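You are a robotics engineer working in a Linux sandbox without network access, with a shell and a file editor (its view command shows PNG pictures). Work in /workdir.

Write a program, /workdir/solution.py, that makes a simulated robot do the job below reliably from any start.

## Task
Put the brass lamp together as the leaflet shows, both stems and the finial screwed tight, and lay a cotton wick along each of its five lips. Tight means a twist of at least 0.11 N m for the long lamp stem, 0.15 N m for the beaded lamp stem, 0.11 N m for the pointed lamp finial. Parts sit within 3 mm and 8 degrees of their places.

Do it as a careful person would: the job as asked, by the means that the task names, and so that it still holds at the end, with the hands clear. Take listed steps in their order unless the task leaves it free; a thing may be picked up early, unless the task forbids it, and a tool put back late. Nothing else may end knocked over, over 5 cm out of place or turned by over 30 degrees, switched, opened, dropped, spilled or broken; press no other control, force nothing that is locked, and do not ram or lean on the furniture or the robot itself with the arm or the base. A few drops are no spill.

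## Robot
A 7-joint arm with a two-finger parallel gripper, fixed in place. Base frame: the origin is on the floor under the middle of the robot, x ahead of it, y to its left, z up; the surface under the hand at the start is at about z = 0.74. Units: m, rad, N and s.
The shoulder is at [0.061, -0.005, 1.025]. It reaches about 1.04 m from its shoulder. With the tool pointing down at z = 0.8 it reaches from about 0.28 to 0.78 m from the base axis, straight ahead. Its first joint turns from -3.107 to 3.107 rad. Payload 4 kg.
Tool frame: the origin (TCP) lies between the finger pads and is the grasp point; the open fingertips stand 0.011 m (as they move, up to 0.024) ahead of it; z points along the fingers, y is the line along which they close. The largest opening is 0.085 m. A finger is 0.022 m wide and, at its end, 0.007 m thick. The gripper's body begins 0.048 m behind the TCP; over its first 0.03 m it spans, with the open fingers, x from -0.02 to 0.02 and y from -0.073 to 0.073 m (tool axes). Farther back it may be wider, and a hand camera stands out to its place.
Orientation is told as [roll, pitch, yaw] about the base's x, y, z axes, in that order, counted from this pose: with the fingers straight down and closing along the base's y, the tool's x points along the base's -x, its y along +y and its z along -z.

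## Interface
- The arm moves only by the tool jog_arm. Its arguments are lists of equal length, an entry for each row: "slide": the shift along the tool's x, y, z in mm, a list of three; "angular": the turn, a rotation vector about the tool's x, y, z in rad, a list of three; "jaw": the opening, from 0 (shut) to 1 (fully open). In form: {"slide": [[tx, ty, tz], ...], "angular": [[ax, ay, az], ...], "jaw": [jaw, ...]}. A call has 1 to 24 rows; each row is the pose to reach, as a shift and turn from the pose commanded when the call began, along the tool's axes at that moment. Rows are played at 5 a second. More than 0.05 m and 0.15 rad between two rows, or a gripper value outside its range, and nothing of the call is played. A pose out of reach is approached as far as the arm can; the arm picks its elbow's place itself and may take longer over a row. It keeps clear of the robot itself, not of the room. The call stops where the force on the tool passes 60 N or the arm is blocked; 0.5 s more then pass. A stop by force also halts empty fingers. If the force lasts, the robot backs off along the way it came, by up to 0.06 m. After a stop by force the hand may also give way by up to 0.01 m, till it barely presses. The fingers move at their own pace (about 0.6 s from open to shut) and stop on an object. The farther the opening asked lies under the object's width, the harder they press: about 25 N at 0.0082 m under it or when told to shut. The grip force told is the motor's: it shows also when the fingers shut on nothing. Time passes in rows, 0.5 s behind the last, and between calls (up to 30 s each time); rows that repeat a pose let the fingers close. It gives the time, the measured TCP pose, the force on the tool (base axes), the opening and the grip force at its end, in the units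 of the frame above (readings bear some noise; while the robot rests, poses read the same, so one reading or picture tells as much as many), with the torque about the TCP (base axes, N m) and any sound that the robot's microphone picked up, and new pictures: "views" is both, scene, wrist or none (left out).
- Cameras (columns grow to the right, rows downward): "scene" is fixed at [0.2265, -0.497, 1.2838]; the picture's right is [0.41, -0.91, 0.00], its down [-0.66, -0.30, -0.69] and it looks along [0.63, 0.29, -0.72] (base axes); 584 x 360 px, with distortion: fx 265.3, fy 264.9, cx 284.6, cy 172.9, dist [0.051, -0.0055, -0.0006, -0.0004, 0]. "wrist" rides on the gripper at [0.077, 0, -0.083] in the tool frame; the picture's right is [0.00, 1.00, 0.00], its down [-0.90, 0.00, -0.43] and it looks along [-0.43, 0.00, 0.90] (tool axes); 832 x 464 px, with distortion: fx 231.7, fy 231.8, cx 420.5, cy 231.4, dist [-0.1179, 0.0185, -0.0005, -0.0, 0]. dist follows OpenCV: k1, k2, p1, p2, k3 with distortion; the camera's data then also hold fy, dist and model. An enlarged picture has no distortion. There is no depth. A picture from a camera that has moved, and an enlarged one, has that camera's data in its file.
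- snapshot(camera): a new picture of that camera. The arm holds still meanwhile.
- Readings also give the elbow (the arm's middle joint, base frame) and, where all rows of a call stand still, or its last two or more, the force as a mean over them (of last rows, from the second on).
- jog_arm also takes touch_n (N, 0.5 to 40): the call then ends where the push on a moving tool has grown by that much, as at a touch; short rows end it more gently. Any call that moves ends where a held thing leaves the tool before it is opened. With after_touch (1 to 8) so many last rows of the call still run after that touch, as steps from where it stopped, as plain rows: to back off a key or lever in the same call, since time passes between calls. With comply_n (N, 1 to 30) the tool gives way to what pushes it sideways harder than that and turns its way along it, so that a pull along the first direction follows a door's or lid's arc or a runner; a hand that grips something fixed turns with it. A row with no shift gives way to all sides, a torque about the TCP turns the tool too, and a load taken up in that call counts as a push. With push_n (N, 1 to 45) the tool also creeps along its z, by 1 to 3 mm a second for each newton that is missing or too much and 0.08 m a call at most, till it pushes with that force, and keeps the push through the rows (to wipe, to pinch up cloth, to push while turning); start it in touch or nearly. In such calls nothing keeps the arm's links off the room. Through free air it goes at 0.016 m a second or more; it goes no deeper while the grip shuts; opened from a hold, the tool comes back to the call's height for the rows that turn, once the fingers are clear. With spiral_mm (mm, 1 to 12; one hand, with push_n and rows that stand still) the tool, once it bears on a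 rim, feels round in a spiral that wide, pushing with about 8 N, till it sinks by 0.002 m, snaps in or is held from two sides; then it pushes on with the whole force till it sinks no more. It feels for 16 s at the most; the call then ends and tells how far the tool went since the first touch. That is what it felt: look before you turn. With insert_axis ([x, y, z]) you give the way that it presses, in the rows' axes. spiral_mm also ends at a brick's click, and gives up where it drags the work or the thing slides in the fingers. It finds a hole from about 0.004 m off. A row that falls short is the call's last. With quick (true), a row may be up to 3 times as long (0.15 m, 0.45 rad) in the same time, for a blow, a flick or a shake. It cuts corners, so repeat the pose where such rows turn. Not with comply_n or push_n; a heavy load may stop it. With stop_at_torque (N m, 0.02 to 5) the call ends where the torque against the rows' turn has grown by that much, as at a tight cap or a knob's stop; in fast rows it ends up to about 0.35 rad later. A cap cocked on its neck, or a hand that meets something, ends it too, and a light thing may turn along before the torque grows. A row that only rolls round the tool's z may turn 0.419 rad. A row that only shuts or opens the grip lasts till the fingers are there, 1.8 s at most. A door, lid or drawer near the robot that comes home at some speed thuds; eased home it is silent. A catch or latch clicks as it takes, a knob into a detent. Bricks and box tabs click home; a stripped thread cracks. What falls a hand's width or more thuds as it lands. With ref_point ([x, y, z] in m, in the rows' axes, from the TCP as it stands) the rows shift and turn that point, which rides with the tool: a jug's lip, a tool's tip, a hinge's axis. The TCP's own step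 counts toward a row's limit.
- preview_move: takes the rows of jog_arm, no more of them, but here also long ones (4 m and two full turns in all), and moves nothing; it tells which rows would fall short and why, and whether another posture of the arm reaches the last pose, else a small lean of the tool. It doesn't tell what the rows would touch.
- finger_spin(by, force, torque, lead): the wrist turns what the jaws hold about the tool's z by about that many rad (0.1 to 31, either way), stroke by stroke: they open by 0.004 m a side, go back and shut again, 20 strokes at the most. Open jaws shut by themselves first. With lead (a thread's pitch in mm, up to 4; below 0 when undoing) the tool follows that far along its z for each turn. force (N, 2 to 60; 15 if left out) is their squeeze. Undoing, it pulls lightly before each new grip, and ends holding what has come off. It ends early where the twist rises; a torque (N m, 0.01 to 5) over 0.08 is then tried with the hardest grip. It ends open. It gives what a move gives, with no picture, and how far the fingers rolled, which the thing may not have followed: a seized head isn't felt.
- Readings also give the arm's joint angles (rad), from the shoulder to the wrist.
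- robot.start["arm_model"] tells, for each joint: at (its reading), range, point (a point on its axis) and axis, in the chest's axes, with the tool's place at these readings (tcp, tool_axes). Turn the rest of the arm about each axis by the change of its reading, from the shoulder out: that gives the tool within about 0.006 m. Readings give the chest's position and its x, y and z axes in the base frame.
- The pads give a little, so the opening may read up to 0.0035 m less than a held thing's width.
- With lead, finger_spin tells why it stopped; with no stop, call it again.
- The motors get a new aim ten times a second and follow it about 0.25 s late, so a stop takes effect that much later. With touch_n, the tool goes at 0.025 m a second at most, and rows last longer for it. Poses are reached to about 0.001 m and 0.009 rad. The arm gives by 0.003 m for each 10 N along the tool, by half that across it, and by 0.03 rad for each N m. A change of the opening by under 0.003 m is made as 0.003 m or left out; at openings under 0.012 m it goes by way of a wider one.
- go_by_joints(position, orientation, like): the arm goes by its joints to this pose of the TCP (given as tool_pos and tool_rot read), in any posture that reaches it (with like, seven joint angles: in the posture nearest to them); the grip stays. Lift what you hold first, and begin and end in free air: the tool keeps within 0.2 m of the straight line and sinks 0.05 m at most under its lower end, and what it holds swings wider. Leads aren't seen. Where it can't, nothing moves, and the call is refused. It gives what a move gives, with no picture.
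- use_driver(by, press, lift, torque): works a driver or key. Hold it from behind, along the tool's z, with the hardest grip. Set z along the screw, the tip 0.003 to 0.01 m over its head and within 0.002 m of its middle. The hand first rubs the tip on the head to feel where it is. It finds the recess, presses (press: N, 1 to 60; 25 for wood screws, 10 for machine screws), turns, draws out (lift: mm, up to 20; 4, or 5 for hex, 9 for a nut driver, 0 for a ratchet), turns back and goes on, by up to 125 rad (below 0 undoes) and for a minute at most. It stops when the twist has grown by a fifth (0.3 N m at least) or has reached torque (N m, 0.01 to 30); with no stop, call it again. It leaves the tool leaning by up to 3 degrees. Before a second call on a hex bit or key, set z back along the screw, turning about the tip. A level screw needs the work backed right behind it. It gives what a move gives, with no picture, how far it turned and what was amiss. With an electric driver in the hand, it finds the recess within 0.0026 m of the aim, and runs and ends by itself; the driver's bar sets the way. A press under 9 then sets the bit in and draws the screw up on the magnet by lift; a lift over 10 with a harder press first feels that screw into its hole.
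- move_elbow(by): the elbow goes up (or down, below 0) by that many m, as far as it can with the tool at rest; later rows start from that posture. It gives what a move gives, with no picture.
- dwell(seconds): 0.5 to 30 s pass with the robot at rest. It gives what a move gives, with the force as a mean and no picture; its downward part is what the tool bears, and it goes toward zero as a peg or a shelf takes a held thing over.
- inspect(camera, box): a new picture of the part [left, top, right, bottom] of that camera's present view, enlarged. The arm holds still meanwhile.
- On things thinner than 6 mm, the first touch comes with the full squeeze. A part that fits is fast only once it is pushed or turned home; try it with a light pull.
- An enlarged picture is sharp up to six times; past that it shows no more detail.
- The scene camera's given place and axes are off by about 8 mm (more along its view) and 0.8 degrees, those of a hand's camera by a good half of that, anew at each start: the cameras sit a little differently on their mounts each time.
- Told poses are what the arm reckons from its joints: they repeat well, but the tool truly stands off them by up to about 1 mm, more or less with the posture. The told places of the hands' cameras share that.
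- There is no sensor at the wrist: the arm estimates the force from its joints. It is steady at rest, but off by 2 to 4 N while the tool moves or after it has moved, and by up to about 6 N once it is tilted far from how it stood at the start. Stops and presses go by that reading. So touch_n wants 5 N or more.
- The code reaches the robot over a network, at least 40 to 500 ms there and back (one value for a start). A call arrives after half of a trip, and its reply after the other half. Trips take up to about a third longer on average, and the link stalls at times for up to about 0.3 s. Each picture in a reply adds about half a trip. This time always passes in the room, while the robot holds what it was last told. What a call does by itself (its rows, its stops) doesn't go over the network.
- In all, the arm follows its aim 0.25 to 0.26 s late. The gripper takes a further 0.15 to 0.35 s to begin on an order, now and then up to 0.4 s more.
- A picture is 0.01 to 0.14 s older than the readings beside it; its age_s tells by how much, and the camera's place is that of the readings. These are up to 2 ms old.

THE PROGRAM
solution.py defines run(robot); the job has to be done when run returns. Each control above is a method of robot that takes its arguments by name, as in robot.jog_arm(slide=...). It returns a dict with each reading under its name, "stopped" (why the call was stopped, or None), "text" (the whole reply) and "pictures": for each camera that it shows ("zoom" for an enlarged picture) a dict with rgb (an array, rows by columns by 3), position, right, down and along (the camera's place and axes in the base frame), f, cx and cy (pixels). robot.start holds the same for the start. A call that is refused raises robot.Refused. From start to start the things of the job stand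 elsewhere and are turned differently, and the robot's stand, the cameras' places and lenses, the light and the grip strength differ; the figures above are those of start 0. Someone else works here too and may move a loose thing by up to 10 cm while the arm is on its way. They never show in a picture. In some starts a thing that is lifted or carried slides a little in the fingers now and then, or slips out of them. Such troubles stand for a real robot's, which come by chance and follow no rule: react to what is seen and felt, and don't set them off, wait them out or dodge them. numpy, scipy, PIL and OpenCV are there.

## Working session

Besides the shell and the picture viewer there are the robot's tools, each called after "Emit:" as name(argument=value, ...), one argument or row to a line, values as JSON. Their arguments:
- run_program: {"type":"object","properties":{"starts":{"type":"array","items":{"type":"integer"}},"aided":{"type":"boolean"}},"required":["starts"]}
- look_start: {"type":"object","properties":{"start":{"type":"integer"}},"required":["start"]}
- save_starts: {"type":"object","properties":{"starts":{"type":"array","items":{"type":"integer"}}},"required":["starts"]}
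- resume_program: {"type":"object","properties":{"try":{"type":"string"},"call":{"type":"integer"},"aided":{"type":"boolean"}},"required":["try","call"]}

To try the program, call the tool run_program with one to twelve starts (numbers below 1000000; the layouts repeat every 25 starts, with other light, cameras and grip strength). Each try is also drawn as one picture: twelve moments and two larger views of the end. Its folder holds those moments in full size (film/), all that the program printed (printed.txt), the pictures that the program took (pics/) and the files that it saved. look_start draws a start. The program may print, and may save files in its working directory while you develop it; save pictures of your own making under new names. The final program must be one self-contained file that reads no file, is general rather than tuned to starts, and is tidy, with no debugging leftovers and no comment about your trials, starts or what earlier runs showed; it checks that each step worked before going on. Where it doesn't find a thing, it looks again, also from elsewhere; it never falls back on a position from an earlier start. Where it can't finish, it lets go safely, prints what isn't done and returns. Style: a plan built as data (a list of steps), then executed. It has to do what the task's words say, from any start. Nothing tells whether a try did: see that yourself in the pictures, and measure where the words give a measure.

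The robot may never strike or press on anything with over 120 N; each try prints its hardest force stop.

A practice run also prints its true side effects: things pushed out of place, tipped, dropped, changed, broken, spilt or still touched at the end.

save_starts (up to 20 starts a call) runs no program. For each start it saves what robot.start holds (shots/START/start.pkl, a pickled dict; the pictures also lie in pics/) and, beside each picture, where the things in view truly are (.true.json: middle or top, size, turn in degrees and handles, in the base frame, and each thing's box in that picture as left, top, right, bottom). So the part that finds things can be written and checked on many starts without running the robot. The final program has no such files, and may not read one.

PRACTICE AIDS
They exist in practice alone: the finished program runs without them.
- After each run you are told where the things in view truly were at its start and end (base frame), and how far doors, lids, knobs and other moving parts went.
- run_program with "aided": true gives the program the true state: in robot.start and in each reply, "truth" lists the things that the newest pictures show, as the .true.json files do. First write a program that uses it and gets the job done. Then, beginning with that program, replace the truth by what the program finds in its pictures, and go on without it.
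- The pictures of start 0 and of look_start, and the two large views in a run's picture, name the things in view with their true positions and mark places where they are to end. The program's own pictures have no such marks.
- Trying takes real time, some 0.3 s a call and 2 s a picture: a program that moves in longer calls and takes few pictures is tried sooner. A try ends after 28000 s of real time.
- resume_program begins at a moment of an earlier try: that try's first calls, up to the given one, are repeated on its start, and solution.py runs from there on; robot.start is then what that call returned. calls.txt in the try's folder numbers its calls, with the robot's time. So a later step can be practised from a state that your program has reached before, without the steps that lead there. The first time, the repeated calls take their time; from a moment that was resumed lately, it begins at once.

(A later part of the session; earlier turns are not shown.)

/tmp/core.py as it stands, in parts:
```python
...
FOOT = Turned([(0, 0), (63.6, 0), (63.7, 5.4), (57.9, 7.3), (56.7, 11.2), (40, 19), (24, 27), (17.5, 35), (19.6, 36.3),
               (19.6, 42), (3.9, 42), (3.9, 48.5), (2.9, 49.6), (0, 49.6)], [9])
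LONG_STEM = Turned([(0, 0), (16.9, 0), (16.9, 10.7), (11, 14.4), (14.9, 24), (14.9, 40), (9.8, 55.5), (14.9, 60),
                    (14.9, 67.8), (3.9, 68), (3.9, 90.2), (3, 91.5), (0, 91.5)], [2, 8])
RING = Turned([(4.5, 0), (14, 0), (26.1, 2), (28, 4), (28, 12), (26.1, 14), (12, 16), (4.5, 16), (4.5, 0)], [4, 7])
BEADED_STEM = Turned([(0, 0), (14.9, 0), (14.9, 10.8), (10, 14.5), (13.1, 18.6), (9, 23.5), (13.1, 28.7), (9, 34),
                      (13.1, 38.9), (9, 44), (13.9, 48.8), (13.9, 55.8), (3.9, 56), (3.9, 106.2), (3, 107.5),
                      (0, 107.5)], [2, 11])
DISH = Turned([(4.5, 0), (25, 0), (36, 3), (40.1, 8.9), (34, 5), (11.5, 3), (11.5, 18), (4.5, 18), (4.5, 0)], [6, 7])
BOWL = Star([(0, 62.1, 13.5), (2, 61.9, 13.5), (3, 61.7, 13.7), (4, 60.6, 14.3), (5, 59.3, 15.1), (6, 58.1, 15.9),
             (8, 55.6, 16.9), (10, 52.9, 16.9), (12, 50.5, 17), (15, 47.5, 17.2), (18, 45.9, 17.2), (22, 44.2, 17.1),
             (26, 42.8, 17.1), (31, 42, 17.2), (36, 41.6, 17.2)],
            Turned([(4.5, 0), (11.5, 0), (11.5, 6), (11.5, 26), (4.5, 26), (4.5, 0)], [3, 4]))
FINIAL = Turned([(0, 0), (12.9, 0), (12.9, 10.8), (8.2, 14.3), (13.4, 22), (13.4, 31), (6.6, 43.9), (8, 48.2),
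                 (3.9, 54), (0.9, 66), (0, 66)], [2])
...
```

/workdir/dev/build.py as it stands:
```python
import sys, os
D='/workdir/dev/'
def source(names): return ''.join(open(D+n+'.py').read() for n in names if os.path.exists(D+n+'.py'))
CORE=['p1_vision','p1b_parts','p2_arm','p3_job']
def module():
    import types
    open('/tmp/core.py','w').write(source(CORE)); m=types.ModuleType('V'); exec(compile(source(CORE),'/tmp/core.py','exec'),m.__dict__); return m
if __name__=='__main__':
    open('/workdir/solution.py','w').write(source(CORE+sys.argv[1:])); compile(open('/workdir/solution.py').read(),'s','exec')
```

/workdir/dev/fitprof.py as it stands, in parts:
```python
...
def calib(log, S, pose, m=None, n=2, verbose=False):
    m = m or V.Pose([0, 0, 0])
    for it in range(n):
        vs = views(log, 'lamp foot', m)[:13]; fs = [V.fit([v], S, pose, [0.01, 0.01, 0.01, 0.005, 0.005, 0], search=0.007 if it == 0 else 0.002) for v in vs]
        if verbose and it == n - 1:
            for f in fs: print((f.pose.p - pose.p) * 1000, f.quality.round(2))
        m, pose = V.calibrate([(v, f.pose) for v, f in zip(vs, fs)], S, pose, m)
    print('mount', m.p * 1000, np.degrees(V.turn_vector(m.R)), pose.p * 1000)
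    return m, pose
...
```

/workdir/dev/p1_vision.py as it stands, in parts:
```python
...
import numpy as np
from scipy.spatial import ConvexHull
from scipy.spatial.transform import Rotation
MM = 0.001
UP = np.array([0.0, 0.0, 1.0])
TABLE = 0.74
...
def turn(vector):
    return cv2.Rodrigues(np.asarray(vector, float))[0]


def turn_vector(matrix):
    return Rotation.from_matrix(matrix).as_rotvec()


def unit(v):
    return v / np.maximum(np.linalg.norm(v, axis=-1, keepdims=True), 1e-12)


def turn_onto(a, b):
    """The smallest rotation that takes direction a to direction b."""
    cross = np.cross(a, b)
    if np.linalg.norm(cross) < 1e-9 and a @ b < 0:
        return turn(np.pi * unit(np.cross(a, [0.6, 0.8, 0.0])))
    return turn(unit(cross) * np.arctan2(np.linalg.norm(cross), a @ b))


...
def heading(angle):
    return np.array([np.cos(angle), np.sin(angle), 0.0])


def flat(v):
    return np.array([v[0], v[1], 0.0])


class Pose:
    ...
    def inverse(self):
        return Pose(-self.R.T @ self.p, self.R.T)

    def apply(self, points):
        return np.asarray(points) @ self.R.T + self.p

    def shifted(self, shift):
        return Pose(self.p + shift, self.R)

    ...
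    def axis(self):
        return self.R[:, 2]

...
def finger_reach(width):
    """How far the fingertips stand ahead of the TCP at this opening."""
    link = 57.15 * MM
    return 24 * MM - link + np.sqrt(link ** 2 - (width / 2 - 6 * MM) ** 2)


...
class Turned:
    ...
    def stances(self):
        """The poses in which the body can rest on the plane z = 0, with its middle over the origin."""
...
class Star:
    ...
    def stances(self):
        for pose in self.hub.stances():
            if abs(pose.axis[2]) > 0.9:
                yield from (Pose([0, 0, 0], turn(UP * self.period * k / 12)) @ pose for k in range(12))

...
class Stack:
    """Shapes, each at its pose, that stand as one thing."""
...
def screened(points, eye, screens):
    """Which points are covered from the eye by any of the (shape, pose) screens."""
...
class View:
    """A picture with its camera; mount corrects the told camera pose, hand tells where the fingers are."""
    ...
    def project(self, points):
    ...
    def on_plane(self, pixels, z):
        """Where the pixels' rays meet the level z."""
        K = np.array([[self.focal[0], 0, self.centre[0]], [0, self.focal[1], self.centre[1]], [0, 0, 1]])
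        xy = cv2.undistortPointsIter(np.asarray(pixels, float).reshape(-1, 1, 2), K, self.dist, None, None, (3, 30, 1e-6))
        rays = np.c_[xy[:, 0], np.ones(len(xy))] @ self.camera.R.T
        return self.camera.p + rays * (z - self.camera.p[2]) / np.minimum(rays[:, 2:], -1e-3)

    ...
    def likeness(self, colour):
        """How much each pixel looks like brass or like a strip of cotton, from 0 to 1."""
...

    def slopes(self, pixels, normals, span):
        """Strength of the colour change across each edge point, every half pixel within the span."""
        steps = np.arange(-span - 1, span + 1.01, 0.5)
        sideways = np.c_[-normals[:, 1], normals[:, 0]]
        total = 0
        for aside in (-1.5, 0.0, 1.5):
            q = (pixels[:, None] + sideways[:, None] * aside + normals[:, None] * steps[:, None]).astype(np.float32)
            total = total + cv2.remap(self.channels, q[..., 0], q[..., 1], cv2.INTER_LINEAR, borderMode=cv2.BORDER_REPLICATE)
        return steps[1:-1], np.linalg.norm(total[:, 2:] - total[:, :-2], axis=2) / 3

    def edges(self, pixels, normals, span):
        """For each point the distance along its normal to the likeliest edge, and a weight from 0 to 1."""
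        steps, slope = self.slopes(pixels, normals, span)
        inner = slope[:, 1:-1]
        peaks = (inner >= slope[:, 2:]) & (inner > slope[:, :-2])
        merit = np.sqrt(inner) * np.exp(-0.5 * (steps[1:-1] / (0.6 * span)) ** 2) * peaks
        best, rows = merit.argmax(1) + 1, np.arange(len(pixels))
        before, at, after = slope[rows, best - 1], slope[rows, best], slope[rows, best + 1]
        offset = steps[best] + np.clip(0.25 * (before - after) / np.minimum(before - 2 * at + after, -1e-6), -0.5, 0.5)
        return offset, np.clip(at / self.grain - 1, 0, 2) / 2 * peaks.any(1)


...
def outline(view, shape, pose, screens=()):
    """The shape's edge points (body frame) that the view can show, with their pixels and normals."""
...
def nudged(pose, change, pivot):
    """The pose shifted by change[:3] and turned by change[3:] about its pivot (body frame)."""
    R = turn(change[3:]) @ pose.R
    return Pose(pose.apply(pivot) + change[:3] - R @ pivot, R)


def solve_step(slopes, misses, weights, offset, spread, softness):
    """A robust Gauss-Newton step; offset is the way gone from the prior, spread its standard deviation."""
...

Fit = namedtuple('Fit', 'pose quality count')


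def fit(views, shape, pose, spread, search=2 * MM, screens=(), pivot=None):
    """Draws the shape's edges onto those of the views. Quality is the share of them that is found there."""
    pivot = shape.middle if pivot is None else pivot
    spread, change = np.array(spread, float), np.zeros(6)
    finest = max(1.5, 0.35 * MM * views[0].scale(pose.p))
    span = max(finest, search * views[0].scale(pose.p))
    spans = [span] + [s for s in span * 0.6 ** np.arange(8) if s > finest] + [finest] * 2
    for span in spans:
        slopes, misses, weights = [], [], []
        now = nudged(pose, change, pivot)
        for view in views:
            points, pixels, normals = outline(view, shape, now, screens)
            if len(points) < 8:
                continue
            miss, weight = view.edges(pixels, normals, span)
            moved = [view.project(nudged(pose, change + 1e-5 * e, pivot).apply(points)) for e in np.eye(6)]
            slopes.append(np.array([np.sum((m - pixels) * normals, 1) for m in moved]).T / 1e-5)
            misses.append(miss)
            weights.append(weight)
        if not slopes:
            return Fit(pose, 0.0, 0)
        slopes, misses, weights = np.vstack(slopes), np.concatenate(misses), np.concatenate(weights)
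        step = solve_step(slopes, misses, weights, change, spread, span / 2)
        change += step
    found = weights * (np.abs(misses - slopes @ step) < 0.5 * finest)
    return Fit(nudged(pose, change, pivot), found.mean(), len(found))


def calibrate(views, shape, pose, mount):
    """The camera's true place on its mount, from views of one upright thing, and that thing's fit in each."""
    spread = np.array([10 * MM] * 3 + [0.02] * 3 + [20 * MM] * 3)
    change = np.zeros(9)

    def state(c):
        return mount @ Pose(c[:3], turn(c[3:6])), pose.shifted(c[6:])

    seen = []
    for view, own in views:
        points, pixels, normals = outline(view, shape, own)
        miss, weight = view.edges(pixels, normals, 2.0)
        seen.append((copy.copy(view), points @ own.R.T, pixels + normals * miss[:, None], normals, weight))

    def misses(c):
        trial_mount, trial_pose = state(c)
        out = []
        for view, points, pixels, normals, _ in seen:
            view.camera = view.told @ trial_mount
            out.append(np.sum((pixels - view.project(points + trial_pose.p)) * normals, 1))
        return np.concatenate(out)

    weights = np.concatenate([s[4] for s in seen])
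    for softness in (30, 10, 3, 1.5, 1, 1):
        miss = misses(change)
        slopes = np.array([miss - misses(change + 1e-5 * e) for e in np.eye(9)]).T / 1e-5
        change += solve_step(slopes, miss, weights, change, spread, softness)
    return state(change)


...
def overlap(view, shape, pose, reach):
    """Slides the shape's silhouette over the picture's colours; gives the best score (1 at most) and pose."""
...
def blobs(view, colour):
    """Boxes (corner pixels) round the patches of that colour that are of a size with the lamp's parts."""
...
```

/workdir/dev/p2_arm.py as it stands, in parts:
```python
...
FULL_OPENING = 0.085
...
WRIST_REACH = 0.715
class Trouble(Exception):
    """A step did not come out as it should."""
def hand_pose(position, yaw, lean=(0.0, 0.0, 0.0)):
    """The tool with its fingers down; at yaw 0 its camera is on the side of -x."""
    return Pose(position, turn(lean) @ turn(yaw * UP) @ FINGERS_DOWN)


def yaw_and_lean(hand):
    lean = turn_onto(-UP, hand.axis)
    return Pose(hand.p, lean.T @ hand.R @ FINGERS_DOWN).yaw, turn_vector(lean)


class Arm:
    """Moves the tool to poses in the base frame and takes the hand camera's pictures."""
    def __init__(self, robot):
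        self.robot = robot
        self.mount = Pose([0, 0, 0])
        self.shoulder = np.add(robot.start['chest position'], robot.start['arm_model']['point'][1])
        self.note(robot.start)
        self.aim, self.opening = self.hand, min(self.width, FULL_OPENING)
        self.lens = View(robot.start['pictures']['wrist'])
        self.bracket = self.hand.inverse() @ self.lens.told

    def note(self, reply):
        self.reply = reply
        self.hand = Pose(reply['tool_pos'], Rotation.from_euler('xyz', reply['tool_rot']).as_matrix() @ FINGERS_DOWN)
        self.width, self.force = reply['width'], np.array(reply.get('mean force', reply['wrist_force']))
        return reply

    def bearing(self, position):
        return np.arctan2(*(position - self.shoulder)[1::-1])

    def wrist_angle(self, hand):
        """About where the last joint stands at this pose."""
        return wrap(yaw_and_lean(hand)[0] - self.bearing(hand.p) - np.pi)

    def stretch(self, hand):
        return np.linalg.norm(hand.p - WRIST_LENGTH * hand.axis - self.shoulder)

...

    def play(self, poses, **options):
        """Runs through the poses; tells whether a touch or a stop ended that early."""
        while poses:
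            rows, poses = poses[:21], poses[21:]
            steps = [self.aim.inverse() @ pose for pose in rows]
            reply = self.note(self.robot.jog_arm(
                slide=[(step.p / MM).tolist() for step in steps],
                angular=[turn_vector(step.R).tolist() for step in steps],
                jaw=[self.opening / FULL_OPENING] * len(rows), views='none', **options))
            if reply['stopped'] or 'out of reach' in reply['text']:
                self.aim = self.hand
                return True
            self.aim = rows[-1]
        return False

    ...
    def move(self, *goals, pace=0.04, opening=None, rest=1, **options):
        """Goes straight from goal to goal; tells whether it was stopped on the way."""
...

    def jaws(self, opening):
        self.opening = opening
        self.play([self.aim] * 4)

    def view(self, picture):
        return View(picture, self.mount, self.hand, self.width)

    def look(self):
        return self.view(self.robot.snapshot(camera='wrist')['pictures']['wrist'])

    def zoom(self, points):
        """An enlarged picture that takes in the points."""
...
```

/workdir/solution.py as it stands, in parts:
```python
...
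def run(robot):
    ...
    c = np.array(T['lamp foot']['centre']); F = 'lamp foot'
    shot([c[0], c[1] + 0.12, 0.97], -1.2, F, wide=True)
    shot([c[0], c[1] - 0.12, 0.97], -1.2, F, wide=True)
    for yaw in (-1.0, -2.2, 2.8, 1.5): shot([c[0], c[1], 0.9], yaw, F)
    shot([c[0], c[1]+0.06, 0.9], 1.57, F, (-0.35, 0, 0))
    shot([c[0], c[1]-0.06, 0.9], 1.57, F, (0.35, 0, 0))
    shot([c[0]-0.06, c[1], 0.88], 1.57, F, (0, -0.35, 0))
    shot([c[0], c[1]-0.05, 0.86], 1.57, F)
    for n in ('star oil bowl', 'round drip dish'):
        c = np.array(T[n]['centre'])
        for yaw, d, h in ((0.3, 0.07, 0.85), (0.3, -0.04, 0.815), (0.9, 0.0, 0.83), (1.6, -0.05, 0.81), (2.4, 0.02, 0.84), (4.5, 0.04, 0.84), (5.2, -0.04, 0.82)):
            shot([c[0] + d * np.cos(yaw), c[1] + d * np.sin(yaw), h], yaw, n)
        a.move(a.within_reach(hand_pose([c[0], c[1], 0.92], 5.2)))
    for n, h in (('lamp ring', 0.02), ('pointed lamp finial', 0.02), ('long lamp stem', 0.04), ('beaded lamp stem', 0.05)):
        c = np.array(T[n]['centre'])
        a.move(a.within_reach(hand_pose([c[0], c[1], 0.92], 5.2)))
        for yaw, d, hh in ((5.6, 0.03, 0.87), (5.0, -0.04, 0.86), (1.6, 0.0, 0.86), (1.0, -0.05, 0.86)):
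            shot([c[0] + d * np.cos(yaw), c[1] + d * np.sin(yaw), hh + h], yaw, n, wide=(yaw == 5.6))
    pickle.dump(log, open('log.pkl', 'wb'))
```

View /tmp/a.png

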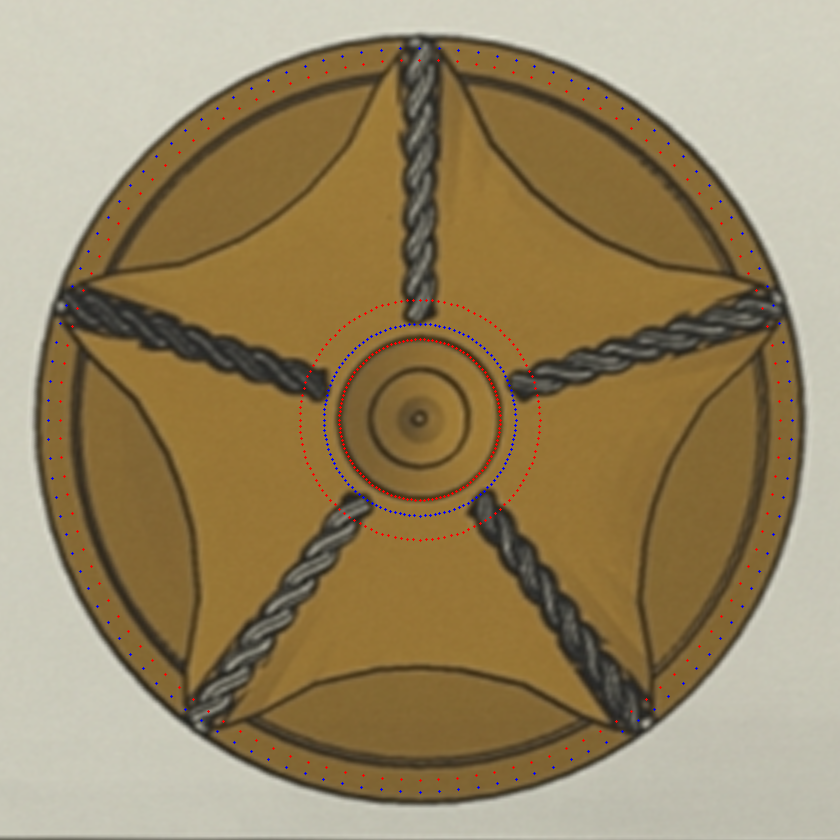

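```bash
cd /workdir
python3 - <<'E'
s=open('dev/p1_vision.py').read()
s=s.replace('''    def slopes(self, pixels, normals, span):
        """Strength of the colour change across each edge point, every half pixel within the span."""
''','''    def slopes(self, pixels, normals, span, colour):
        """Strength of the colour change across each edge point, every half pixel within the span."""
        channels = self.channels if colour == 'brass' else 12 * self.grain * self.likeness(colour)
''')
s=s.replace("total = total + cv2.remap(self.channels, q[..., 0], q[..., 1], cv2.INTER_LINEAR, borderMode=cv2.BORDER_REPLICATE)",
 "total = total + np.atleast_3d(cv2.remap(channels, q, None, cv2.INTER_LINEAR, borderMode=cv2.BORDER_REPLICATE))")
s=s.replace("channels = self.channels if colour == 'brass' else 12 * self.grain * self.likeness(colour)","channels = self.channels if colour == 'brass' else np.float32(25 * self.grain) * self.likeness(colour)")
s=s.replace("def edges(self, pixels, normals, span):","def edges(self, pixels, normals, span, colour='brass'):")
s=s.replace("steps, slope = self.slopes(pixels, normals, span)","steps, slope = self.slopes(pixels, normals, span, colour)")
old=s[s.index("def fit(views"):s.index("def calibrate(")]
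new='''def fit(views, shape, pose, spread, search=2 * MM, screens=(), pivot=None, axes=np.eye(3)):
    """Draws the shape's edges onto those of the views. Quality is the share of them that is found there.

    Spread tells how far the pose may shift along the axes and turn about them, round the pivot."""
    pivot = shape.middle if pivot is None else pivot
    spread, change, basis = np.array(spread, float), np.zeros(6), np.kron(np.eye(2), axes)
    scale = views[0].scale(pose.p)
    finest = max(1.5, (0.35 * MM if shape.colour == 'brass' else 1.2 * MM) * scale)
    widest = max(finest, search * scale)
    for span in [widest] + [s for s in widest * 0.6 ** np.arange(8) if s > finest] + [finest] * 2:
        slopes, misses, weights = [], [], []
        now = nudged(pose, basis @ change, pivot)
        for view in views:
            points, pixels, normals = outline(view, shape, now, screens)
            if len(points) < 8:
                continue
            miss, weight = view.edges(pixels, normals, span, shape.colour)
            moved = [view.project(nudged(pose, basis @ (change + 1e-5 * e), pivot).apply(points)) for e in np.eye(6)]
            slopes.append(np.array([np.sum((m - pixels) * normals, 1) for m in moved]).T / 1e-5)
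            misses.append(miss)
            weights.append(weight)
        if not slopes:
            return Fit(pose, 0.0, 0)
        slopes, misses, weights = np.vstack(slopes), np.concatenate(misses), np.concatenate(weights)
        step = solve_step(slopes, misses, weights, change, spread, span / 2)
        change += step
    found = weights * (np.abs(misses - slopes @ step) < 0.5 * finest)
    return Fit(nudged(pose, basis @ change, pivot), found.sum() / max(len(found), 40), len(found))


def best_of(fits):
    """The best of the fits, which are worked out only until one is plainly right."""
    best = None
    for one in fits:
        best = one if best is None or one.quality > best.quality else best
        if best.quality > SURE:
            break
    return best


'''
s=s.replace(old,new)
s=s.replace("Fit = namedtuple('Fit', 'pose quality count')\n","Fit = namedtuple('Fit', 'pose quality count')\nFAIR, SURE = 0.5, 0.75\n")
s+='''

def locate(view, shape, pose, reach, screens=()):
    """The fit of a thing that rests somewhere within reach of the pose, level or askew."""
    def settled(start, search=2.5 * MM):
        found = fit([view], shape, start, [4 * MM] * 3 + [0.1, 0.1, 0.2], search, screens)
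        if abs(found.pose.axis[2]) > np.cos(0.05):
            level = turn_vector(turn_onto(found.pose.axis, np.sign(found.pose.axis[2]) * UP))
            start = nudged(found.pose, np.r_[0, 0, 0, level], shape.middle)
            plumb = fit([view], shape, start, [4 * MM] * 3 + [0, 0, 0.2], 1 * MM, screens)
            return plumb if plumb.quality > found.quality - 0.08 else found
        return found

    def starts():
        slid = overlap(view, shape, overlap(view, shape, pose, reach)[1], 3 * MM)[1]
        yield from (slid, pose)
        if shape.radius > shape.height:
            for angle in np.arange(8) * np.pi / 4:
                yield overlap(view, shape, nudged(slid, np.r_[4 * MM * UP, 0.25 * heading(angle)], shape.middle), 6 * MM)[1]

    return best_of(settled(start) for start in starts())


def guesses(view, shape, points):
    """The shape's likeliest stances on the patch of colour at these points, with their scores, best first."""
    pixel, reach = view.project(points.mean(0)), np.ptp(points, axis=0).max() / 2 + 5 * MM
    best = {}
    for stance in shape.stances():
        pose = stance.shifted(view.on_plane(pixel, TABLE + 5 * MM + stance.apply(shape.middle)[2])[0])
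        pose.p[2] = TABLE + stance.p[2] + (15 * MM if shape.colour == 'cotton' else 4 * MM)
        score, pose = overlap(view, shape, pose, min(reach, 0.08))
        kind = round(stance.tilt, 2)
        best[kind] = max(best.get(kind, (-1, None)), (score, pose), key=lambda guess: guess[0])
    return sorted((overlap(view, shape, pose, 4 * MM) for _, pose in best.values()), key=lambda guess: -guess[0])
'''
open('dev/p1_vision.py','w').write(s)

s=open('dev/p2_arm.py').read()
s=s.replace('''        self.bracket = self.hand.inverse() @ self.lens.told
''','''        self.bracket = self.hand.inverse() @ self.lens.told
        pixels = self.lens.colours[::4, ::4].reshape(-1, 3)
        plain = pixels[(pixels.min(1) > 0.75 * pixels.max(1)) & (pixels.min(1) > 30)]
        self.grey = np.median(plain / plain[:, 1:2], axis=0) if len(plain) else np.ones(3)
''')
s=s.replace("return View(picture, self.mount, self.hand, self.width)","return View(picture, self.mount, self.hand, self.width, self.grey)")
s=s.replace('''    def play(self, poses''','''    def drawn_in(self, hand):
        """The pose, brought as much nearer to the robot as the arm's length makes it necessary."""
        for _ in range(100):
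            if self.stretch(hand) <= WRIST_REACH:
                break
            hand = hand.shifted(-3 * MM * heading(self.bearing(hand.p)))
        return hand

    def play(self, poses''')
s=s.replace('''    def jaws(self, opening):''','''    def go(self, *goals, **options):
        """A move through free air."""
        self.aim = self.hand
        if self.move(*goals, **options):
            raise Trouble(self.reply['stopped'] or 'a pose is out of reach')

    def settle(self, goal):
        """Goes to a near goal and takes up what the arm falls short by."""
        for _ in range(4):
            miss = self.hand.inverse() @ goal
            if np.linalg.norm(miss.p) < 0.2 * MM and np.linalg.norm(turn_vector(miss.R)) < 0.005:
                break
            self.go(goal, pace=0.02)
        self.aim = goal

    def feel(self, shift, force, pace=2 * MM):
        """Shifts the tool until it touches something; tells whether it did."""
        return self.move(self.aim.shifted(shift), pace=pace, rest=0, touch_n=force)

    def jaws(self, opening):''')
open('dev/p2_arm.py','w').write(s)
E
cat > dev/p3_job.py <<'E'


# ---------------------------------------------------------------- the job

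Part = namedtuple('Part', 'shape seat grip width')
PARTS = {
    'long stem': Part(LONG_STEM, seat=42 * MM, grip=56 * MM, width=30 * MM),
    'ring': Part(RING, seat=110 * MM, grip=22 * MM, width=56 * MM),
    'beaded stem': Part(BEADED_STEM, seat=126 * MM, grip=63 * MM, width=28 * MM),
    'dish': Part(DISH, seat=182 * MM, grip=31 * MM, width=23 * MM),
    'bowl': Part(BOWL, seat=200 * MM, grip=40 * MM, width=23 * MM),
    'finial': Part(FINIAL, seat=226 * MM, grip=38 * MM, width=27 * MM),
}
PITCH = 1.25
THREAD_LENGTH = 4 * MM
STATIONS = [(0.58, 0.0, 0.0), (0.56, -0.25, 0.0), (0.56, 0.25, 0.0), (0.40, 0.0, 0.0), (0.55, -0.1, 1.4), (0.55, 0.1, -1.4),
            (0.38, -0.3, 0.7), (0.38, 0.3, -0.7)]
YAWS = np.arange(36) * np.pi / 18


def hand_spheres(opening):
    """Middles (tool frame) and radii of spheres that cover the gripper and its camera."""
    side, tip = opening / 2 / MM, finger_reach(opening) / MM
    half = [(0, side + 2, tip - 11, 11), (0, side + 5, 0, 13), (0, side + 10, -20, 18), (0, side + 16, -40, 22),
            (0, 48, -65, 26), (77, 25, -90, 28)]
    spheres = np.array(half + [(x, -y, z, r) for x, y, z, r in half]
                       + [(0, 0, -95, 45), (0, 0, -150, 50), (0, 0, -220, 50), (45, 0, -100, 30)]) * MM
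    return spheres[:, :3], spheres[:, 3]


def box_round(shape, pose, margin):
    """Points that take in the shape at the pose, with a margin."""
    points = pose.apply(np.vstack(shape.patches))
    return np.vstack([points + margin * heading(k * np.pi / 2) for k in range(4)])


class Job:
    def __init__(self, robot):
        self.robot, self.arm = robot, Arm(robot)
        self.shapes = {'lamp': Stack([(FOOT, Pose([0, 0, 0]))]), **{name: part.shape for name, part in PARTS.items()}}
        self.places = {}
        self.held, self.hold = None, None

    # ---- getting about

    def obstacles(self, *but):
        clouds = [pose.apply(np.vstack(self.shapes[name].patches)) for name, pose in self.places.items() if name not in but]
        return np.vstack(clouds + [[[0, 0, 0]]])

    def choose(self, hands, opening, *but):
        """The hand pose that best suits the arm and keeps clear of the things around."""
        arm, points = self.arm, cKDTree(self.obstacles(*but))
        middles, radii = hand_spheres(opening)

        def cost(hand):
            room = np.min(points.query(hand.apply(middles))[0] - radii)
            wrist = arm.wrist_angle(hand)
            return (100 * max(0.03 - room, 0) + 300 * max(arm.stretch(hand) - WRIST_REACH, 0) + 5 * max(abs(wrist) - 2.5, 0)
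                    + 0.1 * abs(wrist) + 0.05 * abs(wrist - arm.wrist_angle(arm.hand)) + 2 * np.arccos(-hand.axis[2]))

        return min(hands, key=cost)

    def travel(self, goal, opening=None):
        """Up, across over everything on the way, and down to the goal."""
        arm = self.arm
        middles, radii = hand_spheres(arm.opening)
        ends = [arm.hand, goal]
        hang = max(np.max(radii - (middles @ hand.R.T)[:, 2]) for hand in ends)
        if self.held:
            load = self.hold.apply(np.vstack(self.shapes[self.held].patches))
            hang = max(hang, *(-np.min((load @ hand.R.T)[:, 2]) for hand in ends))
        points, way = self.obstacles(), flat(goal.p - arm.hand.p)
        nearest = arm.hand.p + np.clip((points - arm.hand.p) @ way / (way @ way + 1e-9), 0, 1)[:, None] * way
        near = np.linalg.norm((points - nearest)[:, :2], axis=1) < 0.15
        level = np.max(points[near, 2], initial=TABLE + 0.112) + 0.02 + hang
        above = [arm.drawn_in(hand.shifted(UP * max(level - hand.p[2], 0))) for hand in ends]
        arm.go(*above, goal, opening=opening)

    # ---- finding things

    def survey(self, *wanted):
        """Looks over the table, from one station after another, until the wanted things are found."""
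        arm = self.arm
        for x, y, swing in STATIONS:
            station = np.array([x, y, TABLE + 0.35])
            self.travel(hand_pose(station, arm.bearing(station) + np.pi + swing))
            wide = arm.look()
            for points in blobs(wide, 'brass'):
                self.identify(wide, points)
            if all(name in self.places for name in wanted):
                return
        raise Trouble('not found: ' + ', '.join(name for name in wanted if name not in self.places))

    def identify(self, wide, points):
        """Takes a closer look at a patch of brass that is not accounted for, and notes what lies there."""
        missing = [name for name in self.shapes if name not in self.places and name != self.held]
        known = [(self.shapes[name], pose) for name, pose in self.places.items()]
        if not missing or np.linalg.norm(points.mean(0)[:2]) > 1.0 or screened(points, wide.camera.p, known).mean() > 0.6:
            return
        view = self.arm.zoom(np.vstack([points + 20 * MM * heading(k * np.pi / 2) for k in range(4)]))
        ranked = sorted(((score, name, pose) for name in missing for score, pose in guesses(view, self.shapes[name], points)),
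                        key=lambda guess: -guess[0])
        fits = []
        for score, name, pose in ranked[:4]:
            if score > max(0.45, ranked[0][0] - 0.2):
                found = locate(view, self.shapes[name], pose, 4 * MM)
                fits.append((found.quality + score, name, found))
        for _, name, found in sorted(fits, key=lambda entry: -entry[0]):
            middle = found.pose.apply(self.shapes[name].middle)
            apart = all(np.linalg.norm(flat(pose.apply(self.shapes[other].middle) - middle))
                        > 0.7 * (self.shapes[other].radius + self.shapes[name].radius) for other, pose in self.places.items())
            if found.quality > FAIR and apart and name not in self.places:
                self.places[name] = found.pose

    def screens(self, name):
        return [(self.shapes[self.held], self.arm.hand @ self.hold)] if self.held and self.held != name else []

    def sight(self, name, reach=15 * MM):
        """Measures anew where the thing is, from where the hand stands; forgets it if it is no longer there."""
        shape, pose = self.shapes[name], self.places[name]
        view = self.arm.zoom(box_round(shape, pose, reach))
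        found = locate(view, shape, pose, reach, self.screens(name))
        if found.quality < FAIR:
            del self.places[name]
            raise Trouble(f'the {name} is not where it was')
        self.places[name] = found.pose
        return view

    def place_of(self, name):
        if name not in self.places:
            self.survey(name)
        return self.places[name]

    def look_around(self):
        self.survey('lamp')
        try:
            if len(self.places) < len(self.shapes):
                self.survey(*self.shapes)
        except Trouble as trouble:
            print(trouble)

    def calibrate_camera(self):
        """Finds how the hand camera sits on its mount, from pictures of the foot taken all round it."""
        arm, views = self.arm, []
        for ahead, left, up, wrist, lean in [(0, 0.1, 0.23, 2.0, 0), (0, -0.1, 0.23, 2.0, 0), (0, 0, 0.16, 2.0, 0),
                                             (0, 0, 0.16, 0.7, 0), (0, 0, 0.16, -0.7, 0), (0, 0, 0.16, -2.0, 0),
                                             (0, 0.06, 0.17, -1.6, -0.35), (0, -0.06, 0.17, -1.6, 0.35),
                                             (-0.06, 0, 0.17, -1.6, 0.35j), (0, -0.05, 0.16, -1.6, 0)]:
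            position = self.place_of('lamp').p + [ahead, left, up]
            self.travel(hand_pose(position, arm.bearing(position) + np.pi + wrist, [lean.real, -lean.imag, 0]))
            view = self.sight('lamp')
            views.append((view, self.places['lamp']))
        pose = Pose(np.median([own.p for _, own in views], axis=0))
        for _ in range(3):
            arm.mount, pose = calibrate(views, FOOT, pose, arm.mount)
            for view, _ in views:
                view.camera = view.told @ arm.mount
            views = [(view, fit([view], FOOT, pose, [4 * MM] * 3 + [0.003, 0.003, 0]).pose) for view, _ in views]
        if max(np.linalg.norm(flat(own.p - pose.p)) for _, own in views) > 1 * MM:
            arm.mount = Pose([0, 0, 0])
            raise Trouble('the pictures of the foot do not agree')
        self.places['lamp'], self.table = pose, pose.p[2]

    # ---- taking and holding

    def grips(self, name):
        """The hand poses that can take the standing part."""
        part, pose = PARTS[name], self.places[name]
        lean = turn_vector(turn_onto(UP, pose.axis))
        for yaw in YAWS:
            hand = hand_pose(pose.apply(part.grip * UP), yaw, lean)
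            for pitch in np.arange(0, 0.5, 0.04) if part.shape.height > 50 * MM else [0]:
                for side in (1, -1):
                    yield hand @ Pose([0, 0, 0], turn([0, side * pitch, 0]))

    def take(self, name):
        arm, part = self.arm, PARTS[name]
        opening = min(part.width + 20 * MM, FULL_OPENING)
        pose = self.place_of(name)
        if pose.tilt > 0.6:
            raise Trouble(f'the {name} has fallen over')
        grip = pose.inverse() @ self.choose(self.grips(name), opening, name)
        clear = part.shape.height - part.grip + 40 * MM
        self.travel(arm.drawn_in((pose @ grip).shifted(UP * (clear + 30 * MM))), opening)
        self.sight(name, 25 * MM)
        hand = self.choose(self.grips(name), opening, name)
        arm.go(hand.shifted(self.places[name].axis * clear))
        self.sight(name, 8 * MM)
        hand = min(self.grips(name), key=lambda other: np.linalg.norm(other.R - hand.R))
        rise = self.places[name].axis * clear
        arm.settle(hand.shifted(rise))
        if arm.feel(-rise, 10, pace=5 * MM):
            raise Trouble(f'the fingers met something on their way to the {name}')
        arm.settle(hand)
        arm.jaws(0)
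        if abs(arm.width - part.width) > 4 * MM:
            arm.jaws(opening)
            raise Trouble(f'the fingers did not close on the {name}')
        self.held, self.hold = name, arm.hand.inverse() @ self.places.pop(name)
        arm.go(arm.hand.shifted(UP * 30 * MM), pace=0.01)
        self.check_hold()

    def check_hold(self):
        """Measures how the held thing sits in the fingers."""
        arm, shape = self.arm, self.shapes[self.held]
        pose = arm.hand @ self.hold
        view = arm.zoom(box_round(shape, pose, 8 * MM))
        spread = [4 * MM, 0.3 * MM, 4 * MM, 0.005, 0.1, 0.03]
        slides = [(0, 0)] + [(x, z) for z in (0, 4, 8, 12) for x in (0, -4, 4)][1:]
        found = best_of(fit([view], shape, pose.shifted(arm.hand.R @ [x * MM, 0, z * MM]), spread, axes=arm.hand.R)
                        for x, z in slides)
        if found.quality < FAIR:
            raise Trouble(f'the {self.held} is not seen in the fingers')
        self.hold = arm.hand.inverse() @ found.pose

    # ---- building

    def sight_lamp(self):
        """Measures anew where the top of the lamp stands."""
        lamp, pose = self.shapes['lamp'], self.places['lamp']
        view = self.arm.zoom(box_round(lamp, pose, 5 * MM))
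        spread, top = [3 * MM, 3 * MM, 0.3 * MM, 0.002, 0.002, 0.1], lamp.height * UP
        found = fit([view], lamp, pose, spread, 1.5 * MM, self.screens('lamp'), top)
        if found.quality < FAIR:
            del self.places['lamp']
            raise Trouble('the lamp is not where it was')
        self.places['lamp'] = Pose(flat(found.pose.apply(top)) + self.table * UP, turn(found.pose.yaw * UP))
        return view

    def put_on(self, name, gap):
        """Lowers the held part over the stud until it rests, about gap above its seat."""
        arm, part, stud = self.arm, PARTS[name], self.shapes['lamp'].height

        def hand_for(yaw, height):
            return Pose(self.places['lamp'].p + height * UP, turn(yaw * UP)) @ self.hold.inverse()

        def aside(hand):
            return hand.shifted(-75 * MM * unit(flat(hand.R[:, 0])))

        valley = arm.bearing(self.place_of('lamp').p)
        yaws = valley + np.arange(5) * BOWL.period if part.shape.period else YAWS
        hands = [aside(hand_for(yaw, stud + 25 * MM)) for yaw in yaws]
        yaw = yaws[hands.index(self.choose(hands, arm.width))]
        self.travel(aside(hand_for(yaw, stud + 25 * MM)))
        self.sight_lamp()
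        self.check_hold()
        arm.go(hand_for(yaw, stud + 25 * MM), hand_for(yaw, stud + 8 * MM), pace=0.02)
        self.check_hold()
        arm.settle(hand_for(yaw, stud + 3 * MM))
        touched = arm.feel(UP * (part.seat + gap - stud - 6 * MM), 6, pace=1.5 * MM)
        left = (arm.hand @ self.hold).p[2] - self.table - part.seat - gap
        if not touched or abs(left) > 1.5 * MM:
            arm.go(arm.hand.shifted(UP * (stud - part.seat + 10 * MM)), pace=0.01)
            raise Trouble(f'the {name} stops {left / MM:.1f} mm above where it should')
        return yaw

    def add_to_lamp(self, name, yaw):
        part = PARTS[name]
        members = self.shapes['lamp'].members + [(part.shape, Pose(part.seat * UP, turn(yaw * UP)))]
        self.shapes['lamp'], self.places['lamp'] = Stack(members), Pose(self.places['lamp'].p)
        del self.shapes[name]

    def let_go(self, opening):
        self.arm.jaws(opening)
        self.held = None

    def rise_clear(self):
        arm = self.arm
        arm.go(arm.hand.shifted(UP * max(self.table + self.shapes['lamp'].height + 35 * MM - arm.hand.p[2], 0)), pace=0.015)

    def slide_on(self, name):
        if self.held != name:
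            self.take(name)
        yaw = self.put_on(name, 0)
        self.let_go(PARTS[name].width + 14 * MM)
        self.add_to_lamp(name, yaw)
        self.rise_clear()

    def screw_on(self, name, torque):
        arm, part = self.arm, PARTS[name]
        if self.held != name:
            self.take(name)
        self.put_on(name, THREAD_LENGTH)
        self.let_go(part.width + 10 * MM)
        arm.settle(hand_pose(self.places['lamp'].p + UP * (part.seat + THREAD_LENGTH + part.grip), yaw_and_lean(arm.hand)[0]))
        rolled = 0
        for _ in range(4):
            reply = arm.note(self.robot.finger_spin(by=24, force=15, torque=torque, lead=PITCH))
            rolled += reply['fingers rolled']
            if reply['stopped']:
                break
        arm.aim, arm.opening = arm.hand, arm.width
        self.add_to_lamp(name, 0)
        self.rise_clear()


PLAN = [
    ('find the parts', Job.look_around, ()),
    ('calibrate the camera', Job.calibrate_camera, ()),
    ('screw the long stem onto the foot', Job.screw_on, ('long stem', 0.28)),
    ('slide the ring on', Job.slide_on, ('ring',)),
    ('screw the beaded stem on', Job.screw_on, ('beaded stem', 0.3)),
    ('slide the dish on', Job.slide_on, ('dish',)),
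    ('slide the bowl on', Job.slide_on, ('bowl',)),
    ('screw the finial on', Job.screw_on, ('finial', 0.28)),
]


def run(robot):
    job = Job(robot)
    for k, (text, step, arguments) in enumerate(PLAN):
        for _ in range(2):
            try:
                step(job, *arguments)
                break
            except Trouble as trouble:
                print(f'{text}: {trouble}')
        else:
            print('Not done: ' + '; '.join(text for text, _, _ in PLAN[k:]))
            return
E
sed -i 's/from scipy.spatial import ConvexHull/from scipy.spatial import ConvexHull, cKDTree/' dev/p1_vision.py
cat > dev/dbg.py <<'E'


# ================= DEBUG TAIL (not part of the final program)
import time as _time, pickle as _pickle, sys as _sys
np.set_printoptions(suppress=True, precision=2, linewidth=200)
_LOG = open('dbg.txt', 'w'); _N = [0]; _TRUTH = {}; _JOB = [None]; _VIEWS = []
_NAMES = {'lamp': 'lamp foot', 'long stem': 'long lamp stem', 'ring': 'lamp ring', 'beaded stem': 'beaded lamp stem', 'dish': 'round drip dish', 'bowl': 'star oil bowl', 'finial': 'pointed lamp finial'}
def _log(*a): print(f'[{_N[0]}]', *a, file=_LOG, flush=True)
def _shape_name(s): return next((k for k, v in globals().items() if v is s and k.isupper()), 'LAMP%d' % len(getattr(s, 'members', [])))
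class _Spy:
    def __init__(self, robot): self._r = robot; self.start = robot.start; self.Refused = robot.Refused
    def __getattr__(self, n):
        f = getattr(self._r, n)
        def g(**k):
            r = f(**k); _N[0] += 1
            if n in ('snapshot', 'inspect'):
                _TRUTH.clear(); _TRUTH['all'] = r.get('truth', [])
            if r.get('stopped') or n == 'finger_spin' or 'out of reach' in r['text'] or 'sound' in r['text']:
                _log(n, 'STOP', r.get('stopped'), {a: r[a] for a in r if a in ('t', 'tool_pos', 'width', 'wrist_force', 'fingers rolled', 'strokes', 'sound', 'sounds')}, 'REACH' if 'out of reach' in r['text'] else '')
            return r
        return g
def _draw(view, shape, pose, screens=()):
    im = view.rgb.copy(); p, px, n = outline(view, shape, pose, screens)
    if len(p):
        sp = max(1.5, (0.35 if shape.colour == 'brass' else 1.2) * MM * view.scale(pose.p)); d, w = view.edges(px, n, sp, shape.colour)
        for q, dd, ww in zip(px, d, w): cv2.circle(im, (int(q[0] * 16), int(q[1] * 16)), 20, (0, 255, 255) if abs(dd) < sp / 2 and ww > 0.3 else (255, 0, 255), -1, cv2.LINE_AA, 4)
    return im
_fit0 = fit; _FITS = []
def fit(views, shape, pose, spread, search=2 * MM, screens=(), *a, **k):
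    f = _fit0(views, shape, pose, spread, search, screens, *a, **k); _FITS.append((f, views[0], shape, screens)); return f
def _report(tag):
    if not _FITS: return
    f, view, shape, screens = max(_FITS, key=lambda e: e[0].quality); n = len(_FITS); _FITS.clear()
    mid = f.pose.apply(UP * shape.height / 2) if not isinstance(shape, Stack) else f.pose.apply(UP * 0.025)
    T = [t for t in _TRUTH.get('all', []) if 'centre' in t]
    t = min(T, key=lambda t: np.linalg.norm(mid - t['centre'])) if T else None
    _log(f'{tag} {_shape_name(shape)} q{f.quality:.2f} n{f.count} x{n}', f.pose.p * 1000, 'tilt %.1f' % np.degrees(f.pose.tilt), *((t['name'].split()[-1], (mid - t['centre']) * 1000, t.get('tilt')) if t else ()))
    cv2.imwrite(f'd{_N[0]:03d}_{tag}.jpg', _draw(view, shape, f.pose, screens)[::-1, ::-1, ::-1])
def _wrap(cls, name, after=None):
    f = getattr(cls, name)
    def g(self, *a, **k):
        _FITS.clear()
        try: return f(self, *a, **k)
        except Trouble as e: _log('TROUBLE', name, e); raise
        finally:
            _report(name)
            if after: after(self)
    setattr(cls, name, g)
for _n in ('identify', 'sight', 'sight_lamp', 'sight_wick', 'identify_wick', 'check_seated', 'check_wick'):
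    if hasattr(Job, _n): _wrap(Job, _n)
_wrap(Job, 'check_hold', lambda j: j.held and _log('   hold', j.hold.p * 1000, 'axis', j.hold.axis * 57.3, 'w', j.arm.width))
_settle0 = Arm.settle
def _settle(self, goal):
    n = _N[0]; _settle0(self, goal); m = self.hand.inverse() @ goal
    if np.linalg.norm(m.p) > 0.25 * MM or _N[0] - n > 3: _log('settle', _N[0] - n, m.p * 1000, turn_vector(m.R) * 57.3)
Arm.settle = _settle
def _state(job): return dict(shapes={k: ([(_shape_name(s), p.p, p.R) for s, p in v.members] if isinstance(v, Stack) else _shape_name(v)) for k, v in job.shapes.items()}, places={k: (v.p, v.R) for k, v in job.places.items()}, mount=(job.arm.mount.p, job.arm.mount.R), table=getattr(job, 'table', None), call=_N[0], start={k: v for k, v in job.robot.start.items() if k != 'truth'})
def _step(k, text, step):
    def g(job, *a):
        _JOB[0] = job; _log('=====', k, text, 't', job.arm.reply['t'], 'cpu %.0f' % _time.process_time())
        if not job.held: _pickle.dump(_state(job), open(f'state{k}.pkl', 'wb'))
        try: step(job, *a)
        except Trouble as e: _log('TROUBLE', text, e); raise
        if k == 1: _log('mount', job.arm.mount.p * 1000, turn_vector(job.arm.mount.R) * 57.3, job.places['lamp'].p * 1000)
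        if k == 0: _log({n: (p.p * 1000).round().tolist() for n, p in job.places.items()})
        _pickle.dump(_state(job), open(f'state{k + 1}.pkl', 'wb'))
    return g
PLAN = [(t, _step(k, t, s), a) for k, (t, s, a) in enumerate(PLAN)]
_run0 = run
def run(robot): _run0(_Spy(robot)); _log('END')
E
python3 dev/build.py dbg && echo ok
```

```text
ok
```

Emit:
run_program(
  starts=[10],
  aided=true,
)

```text
start 10: the program ran to its end; ended at 368 s after 139 calls; force stops 0; side effects: none; picture: runs/011_start10/film.png
truly, at the start (base frame, m): lamp foot middle [0.584, -0.045, 0.765], turned -90.0 degrees; lamp ring middle [0.536, 0.224, 0.752], turned 86.0 degrees; round drip dish middle [0.544, -0.261, 0.757], turned -84.0 degrees; star oil bowl middle [0.661, -0.225, 0.761], turned -88.0 degrees; cotton wick middle [0.514, -0.359, 0.76], turned -88.0 degrees; cotton wick middle [0.56, -0.357, 0.76], turned -88.0 degrees; cotton wick middle [0.606, -0.355, 0.76], turned -88.0 degrees; cotton wick middle [0.652, -0.354, 0.76], turned -88.0 degrees; cotton wick middle [0.698, -0.352, 0.76], turned -88.0 degrees; long lamp stem middle [0.648, 0.106, 0.79], turned 86.0 degrees; beaded lamp stem middle [0.656, 0.216, 0.798], turned 86.0 degrees; pointed lamp finial middle [0.528, 0.114, 0.777], turned 86.0 degrees; lamp stem tray middle [0.592, 0.165, 0.746], turned -94.0 degrees; blue napkin middle [0.592, 0.419, 0.754], its own corners [[0.614, 0.45, 0.741], [0.668, 0.398, 0.742], [0.64, 0.367, 0.749], [0.5, 0.501, 0.741]], 33% lying open
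truly, at the end (base frame, m): lamp foot middle [0.584, -0.045, 0.765], turned -92.0 degrees; lamp ring middle [0.584, -0.044, 0.858], turned 27.0 degrees; round drip dish middle [0.544, -0.261, 0.757], turned -84.0 degrees; star oil bowl middle [0.661, -0.225, 0.761], turned -88.0 degrees; cotton wick middle [0.514, -0.359, 0.76], turned -88.0 degrees; cotton wick middle [0.56, -0.357, 0.76], turned -88.0 degrees; cotton wick middle [0.606, -0.355, 0.76], turned -88.0 degrees; cotton wick middle [0.652, -0.354, 0.76], turned -88.0 degrees; cotton wick middle [0.698, -0.352, 0.76], turned -88.0 degrees; long lamp stem middle [0.584, -0.045, 0.828], turned 75.0 degrees; beaded lamp stem middle [0.584, -0.045, 0.92], turned 33.0 degrees; pointed lamp finial middle [0.528, 0.114, 0.777], turned 86.0 degrees; lamp stem tray middle [0.592, 0.165, 0.746], turned -94.0 degrees; lamp leaflet middle [0.871, -0.145, 0.873], turned -88.0 degrees; wick board middle [0.603, -0.277, 0.749], turned -88.0 degrees
slide the ring on: the ring stops 0.4 mm above where it should
slide the dish on: the dish has fallen over
slide the dish on: the dish has fallen over
Not done: slide the dish on; slide the bowl on; screw the finial on
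```

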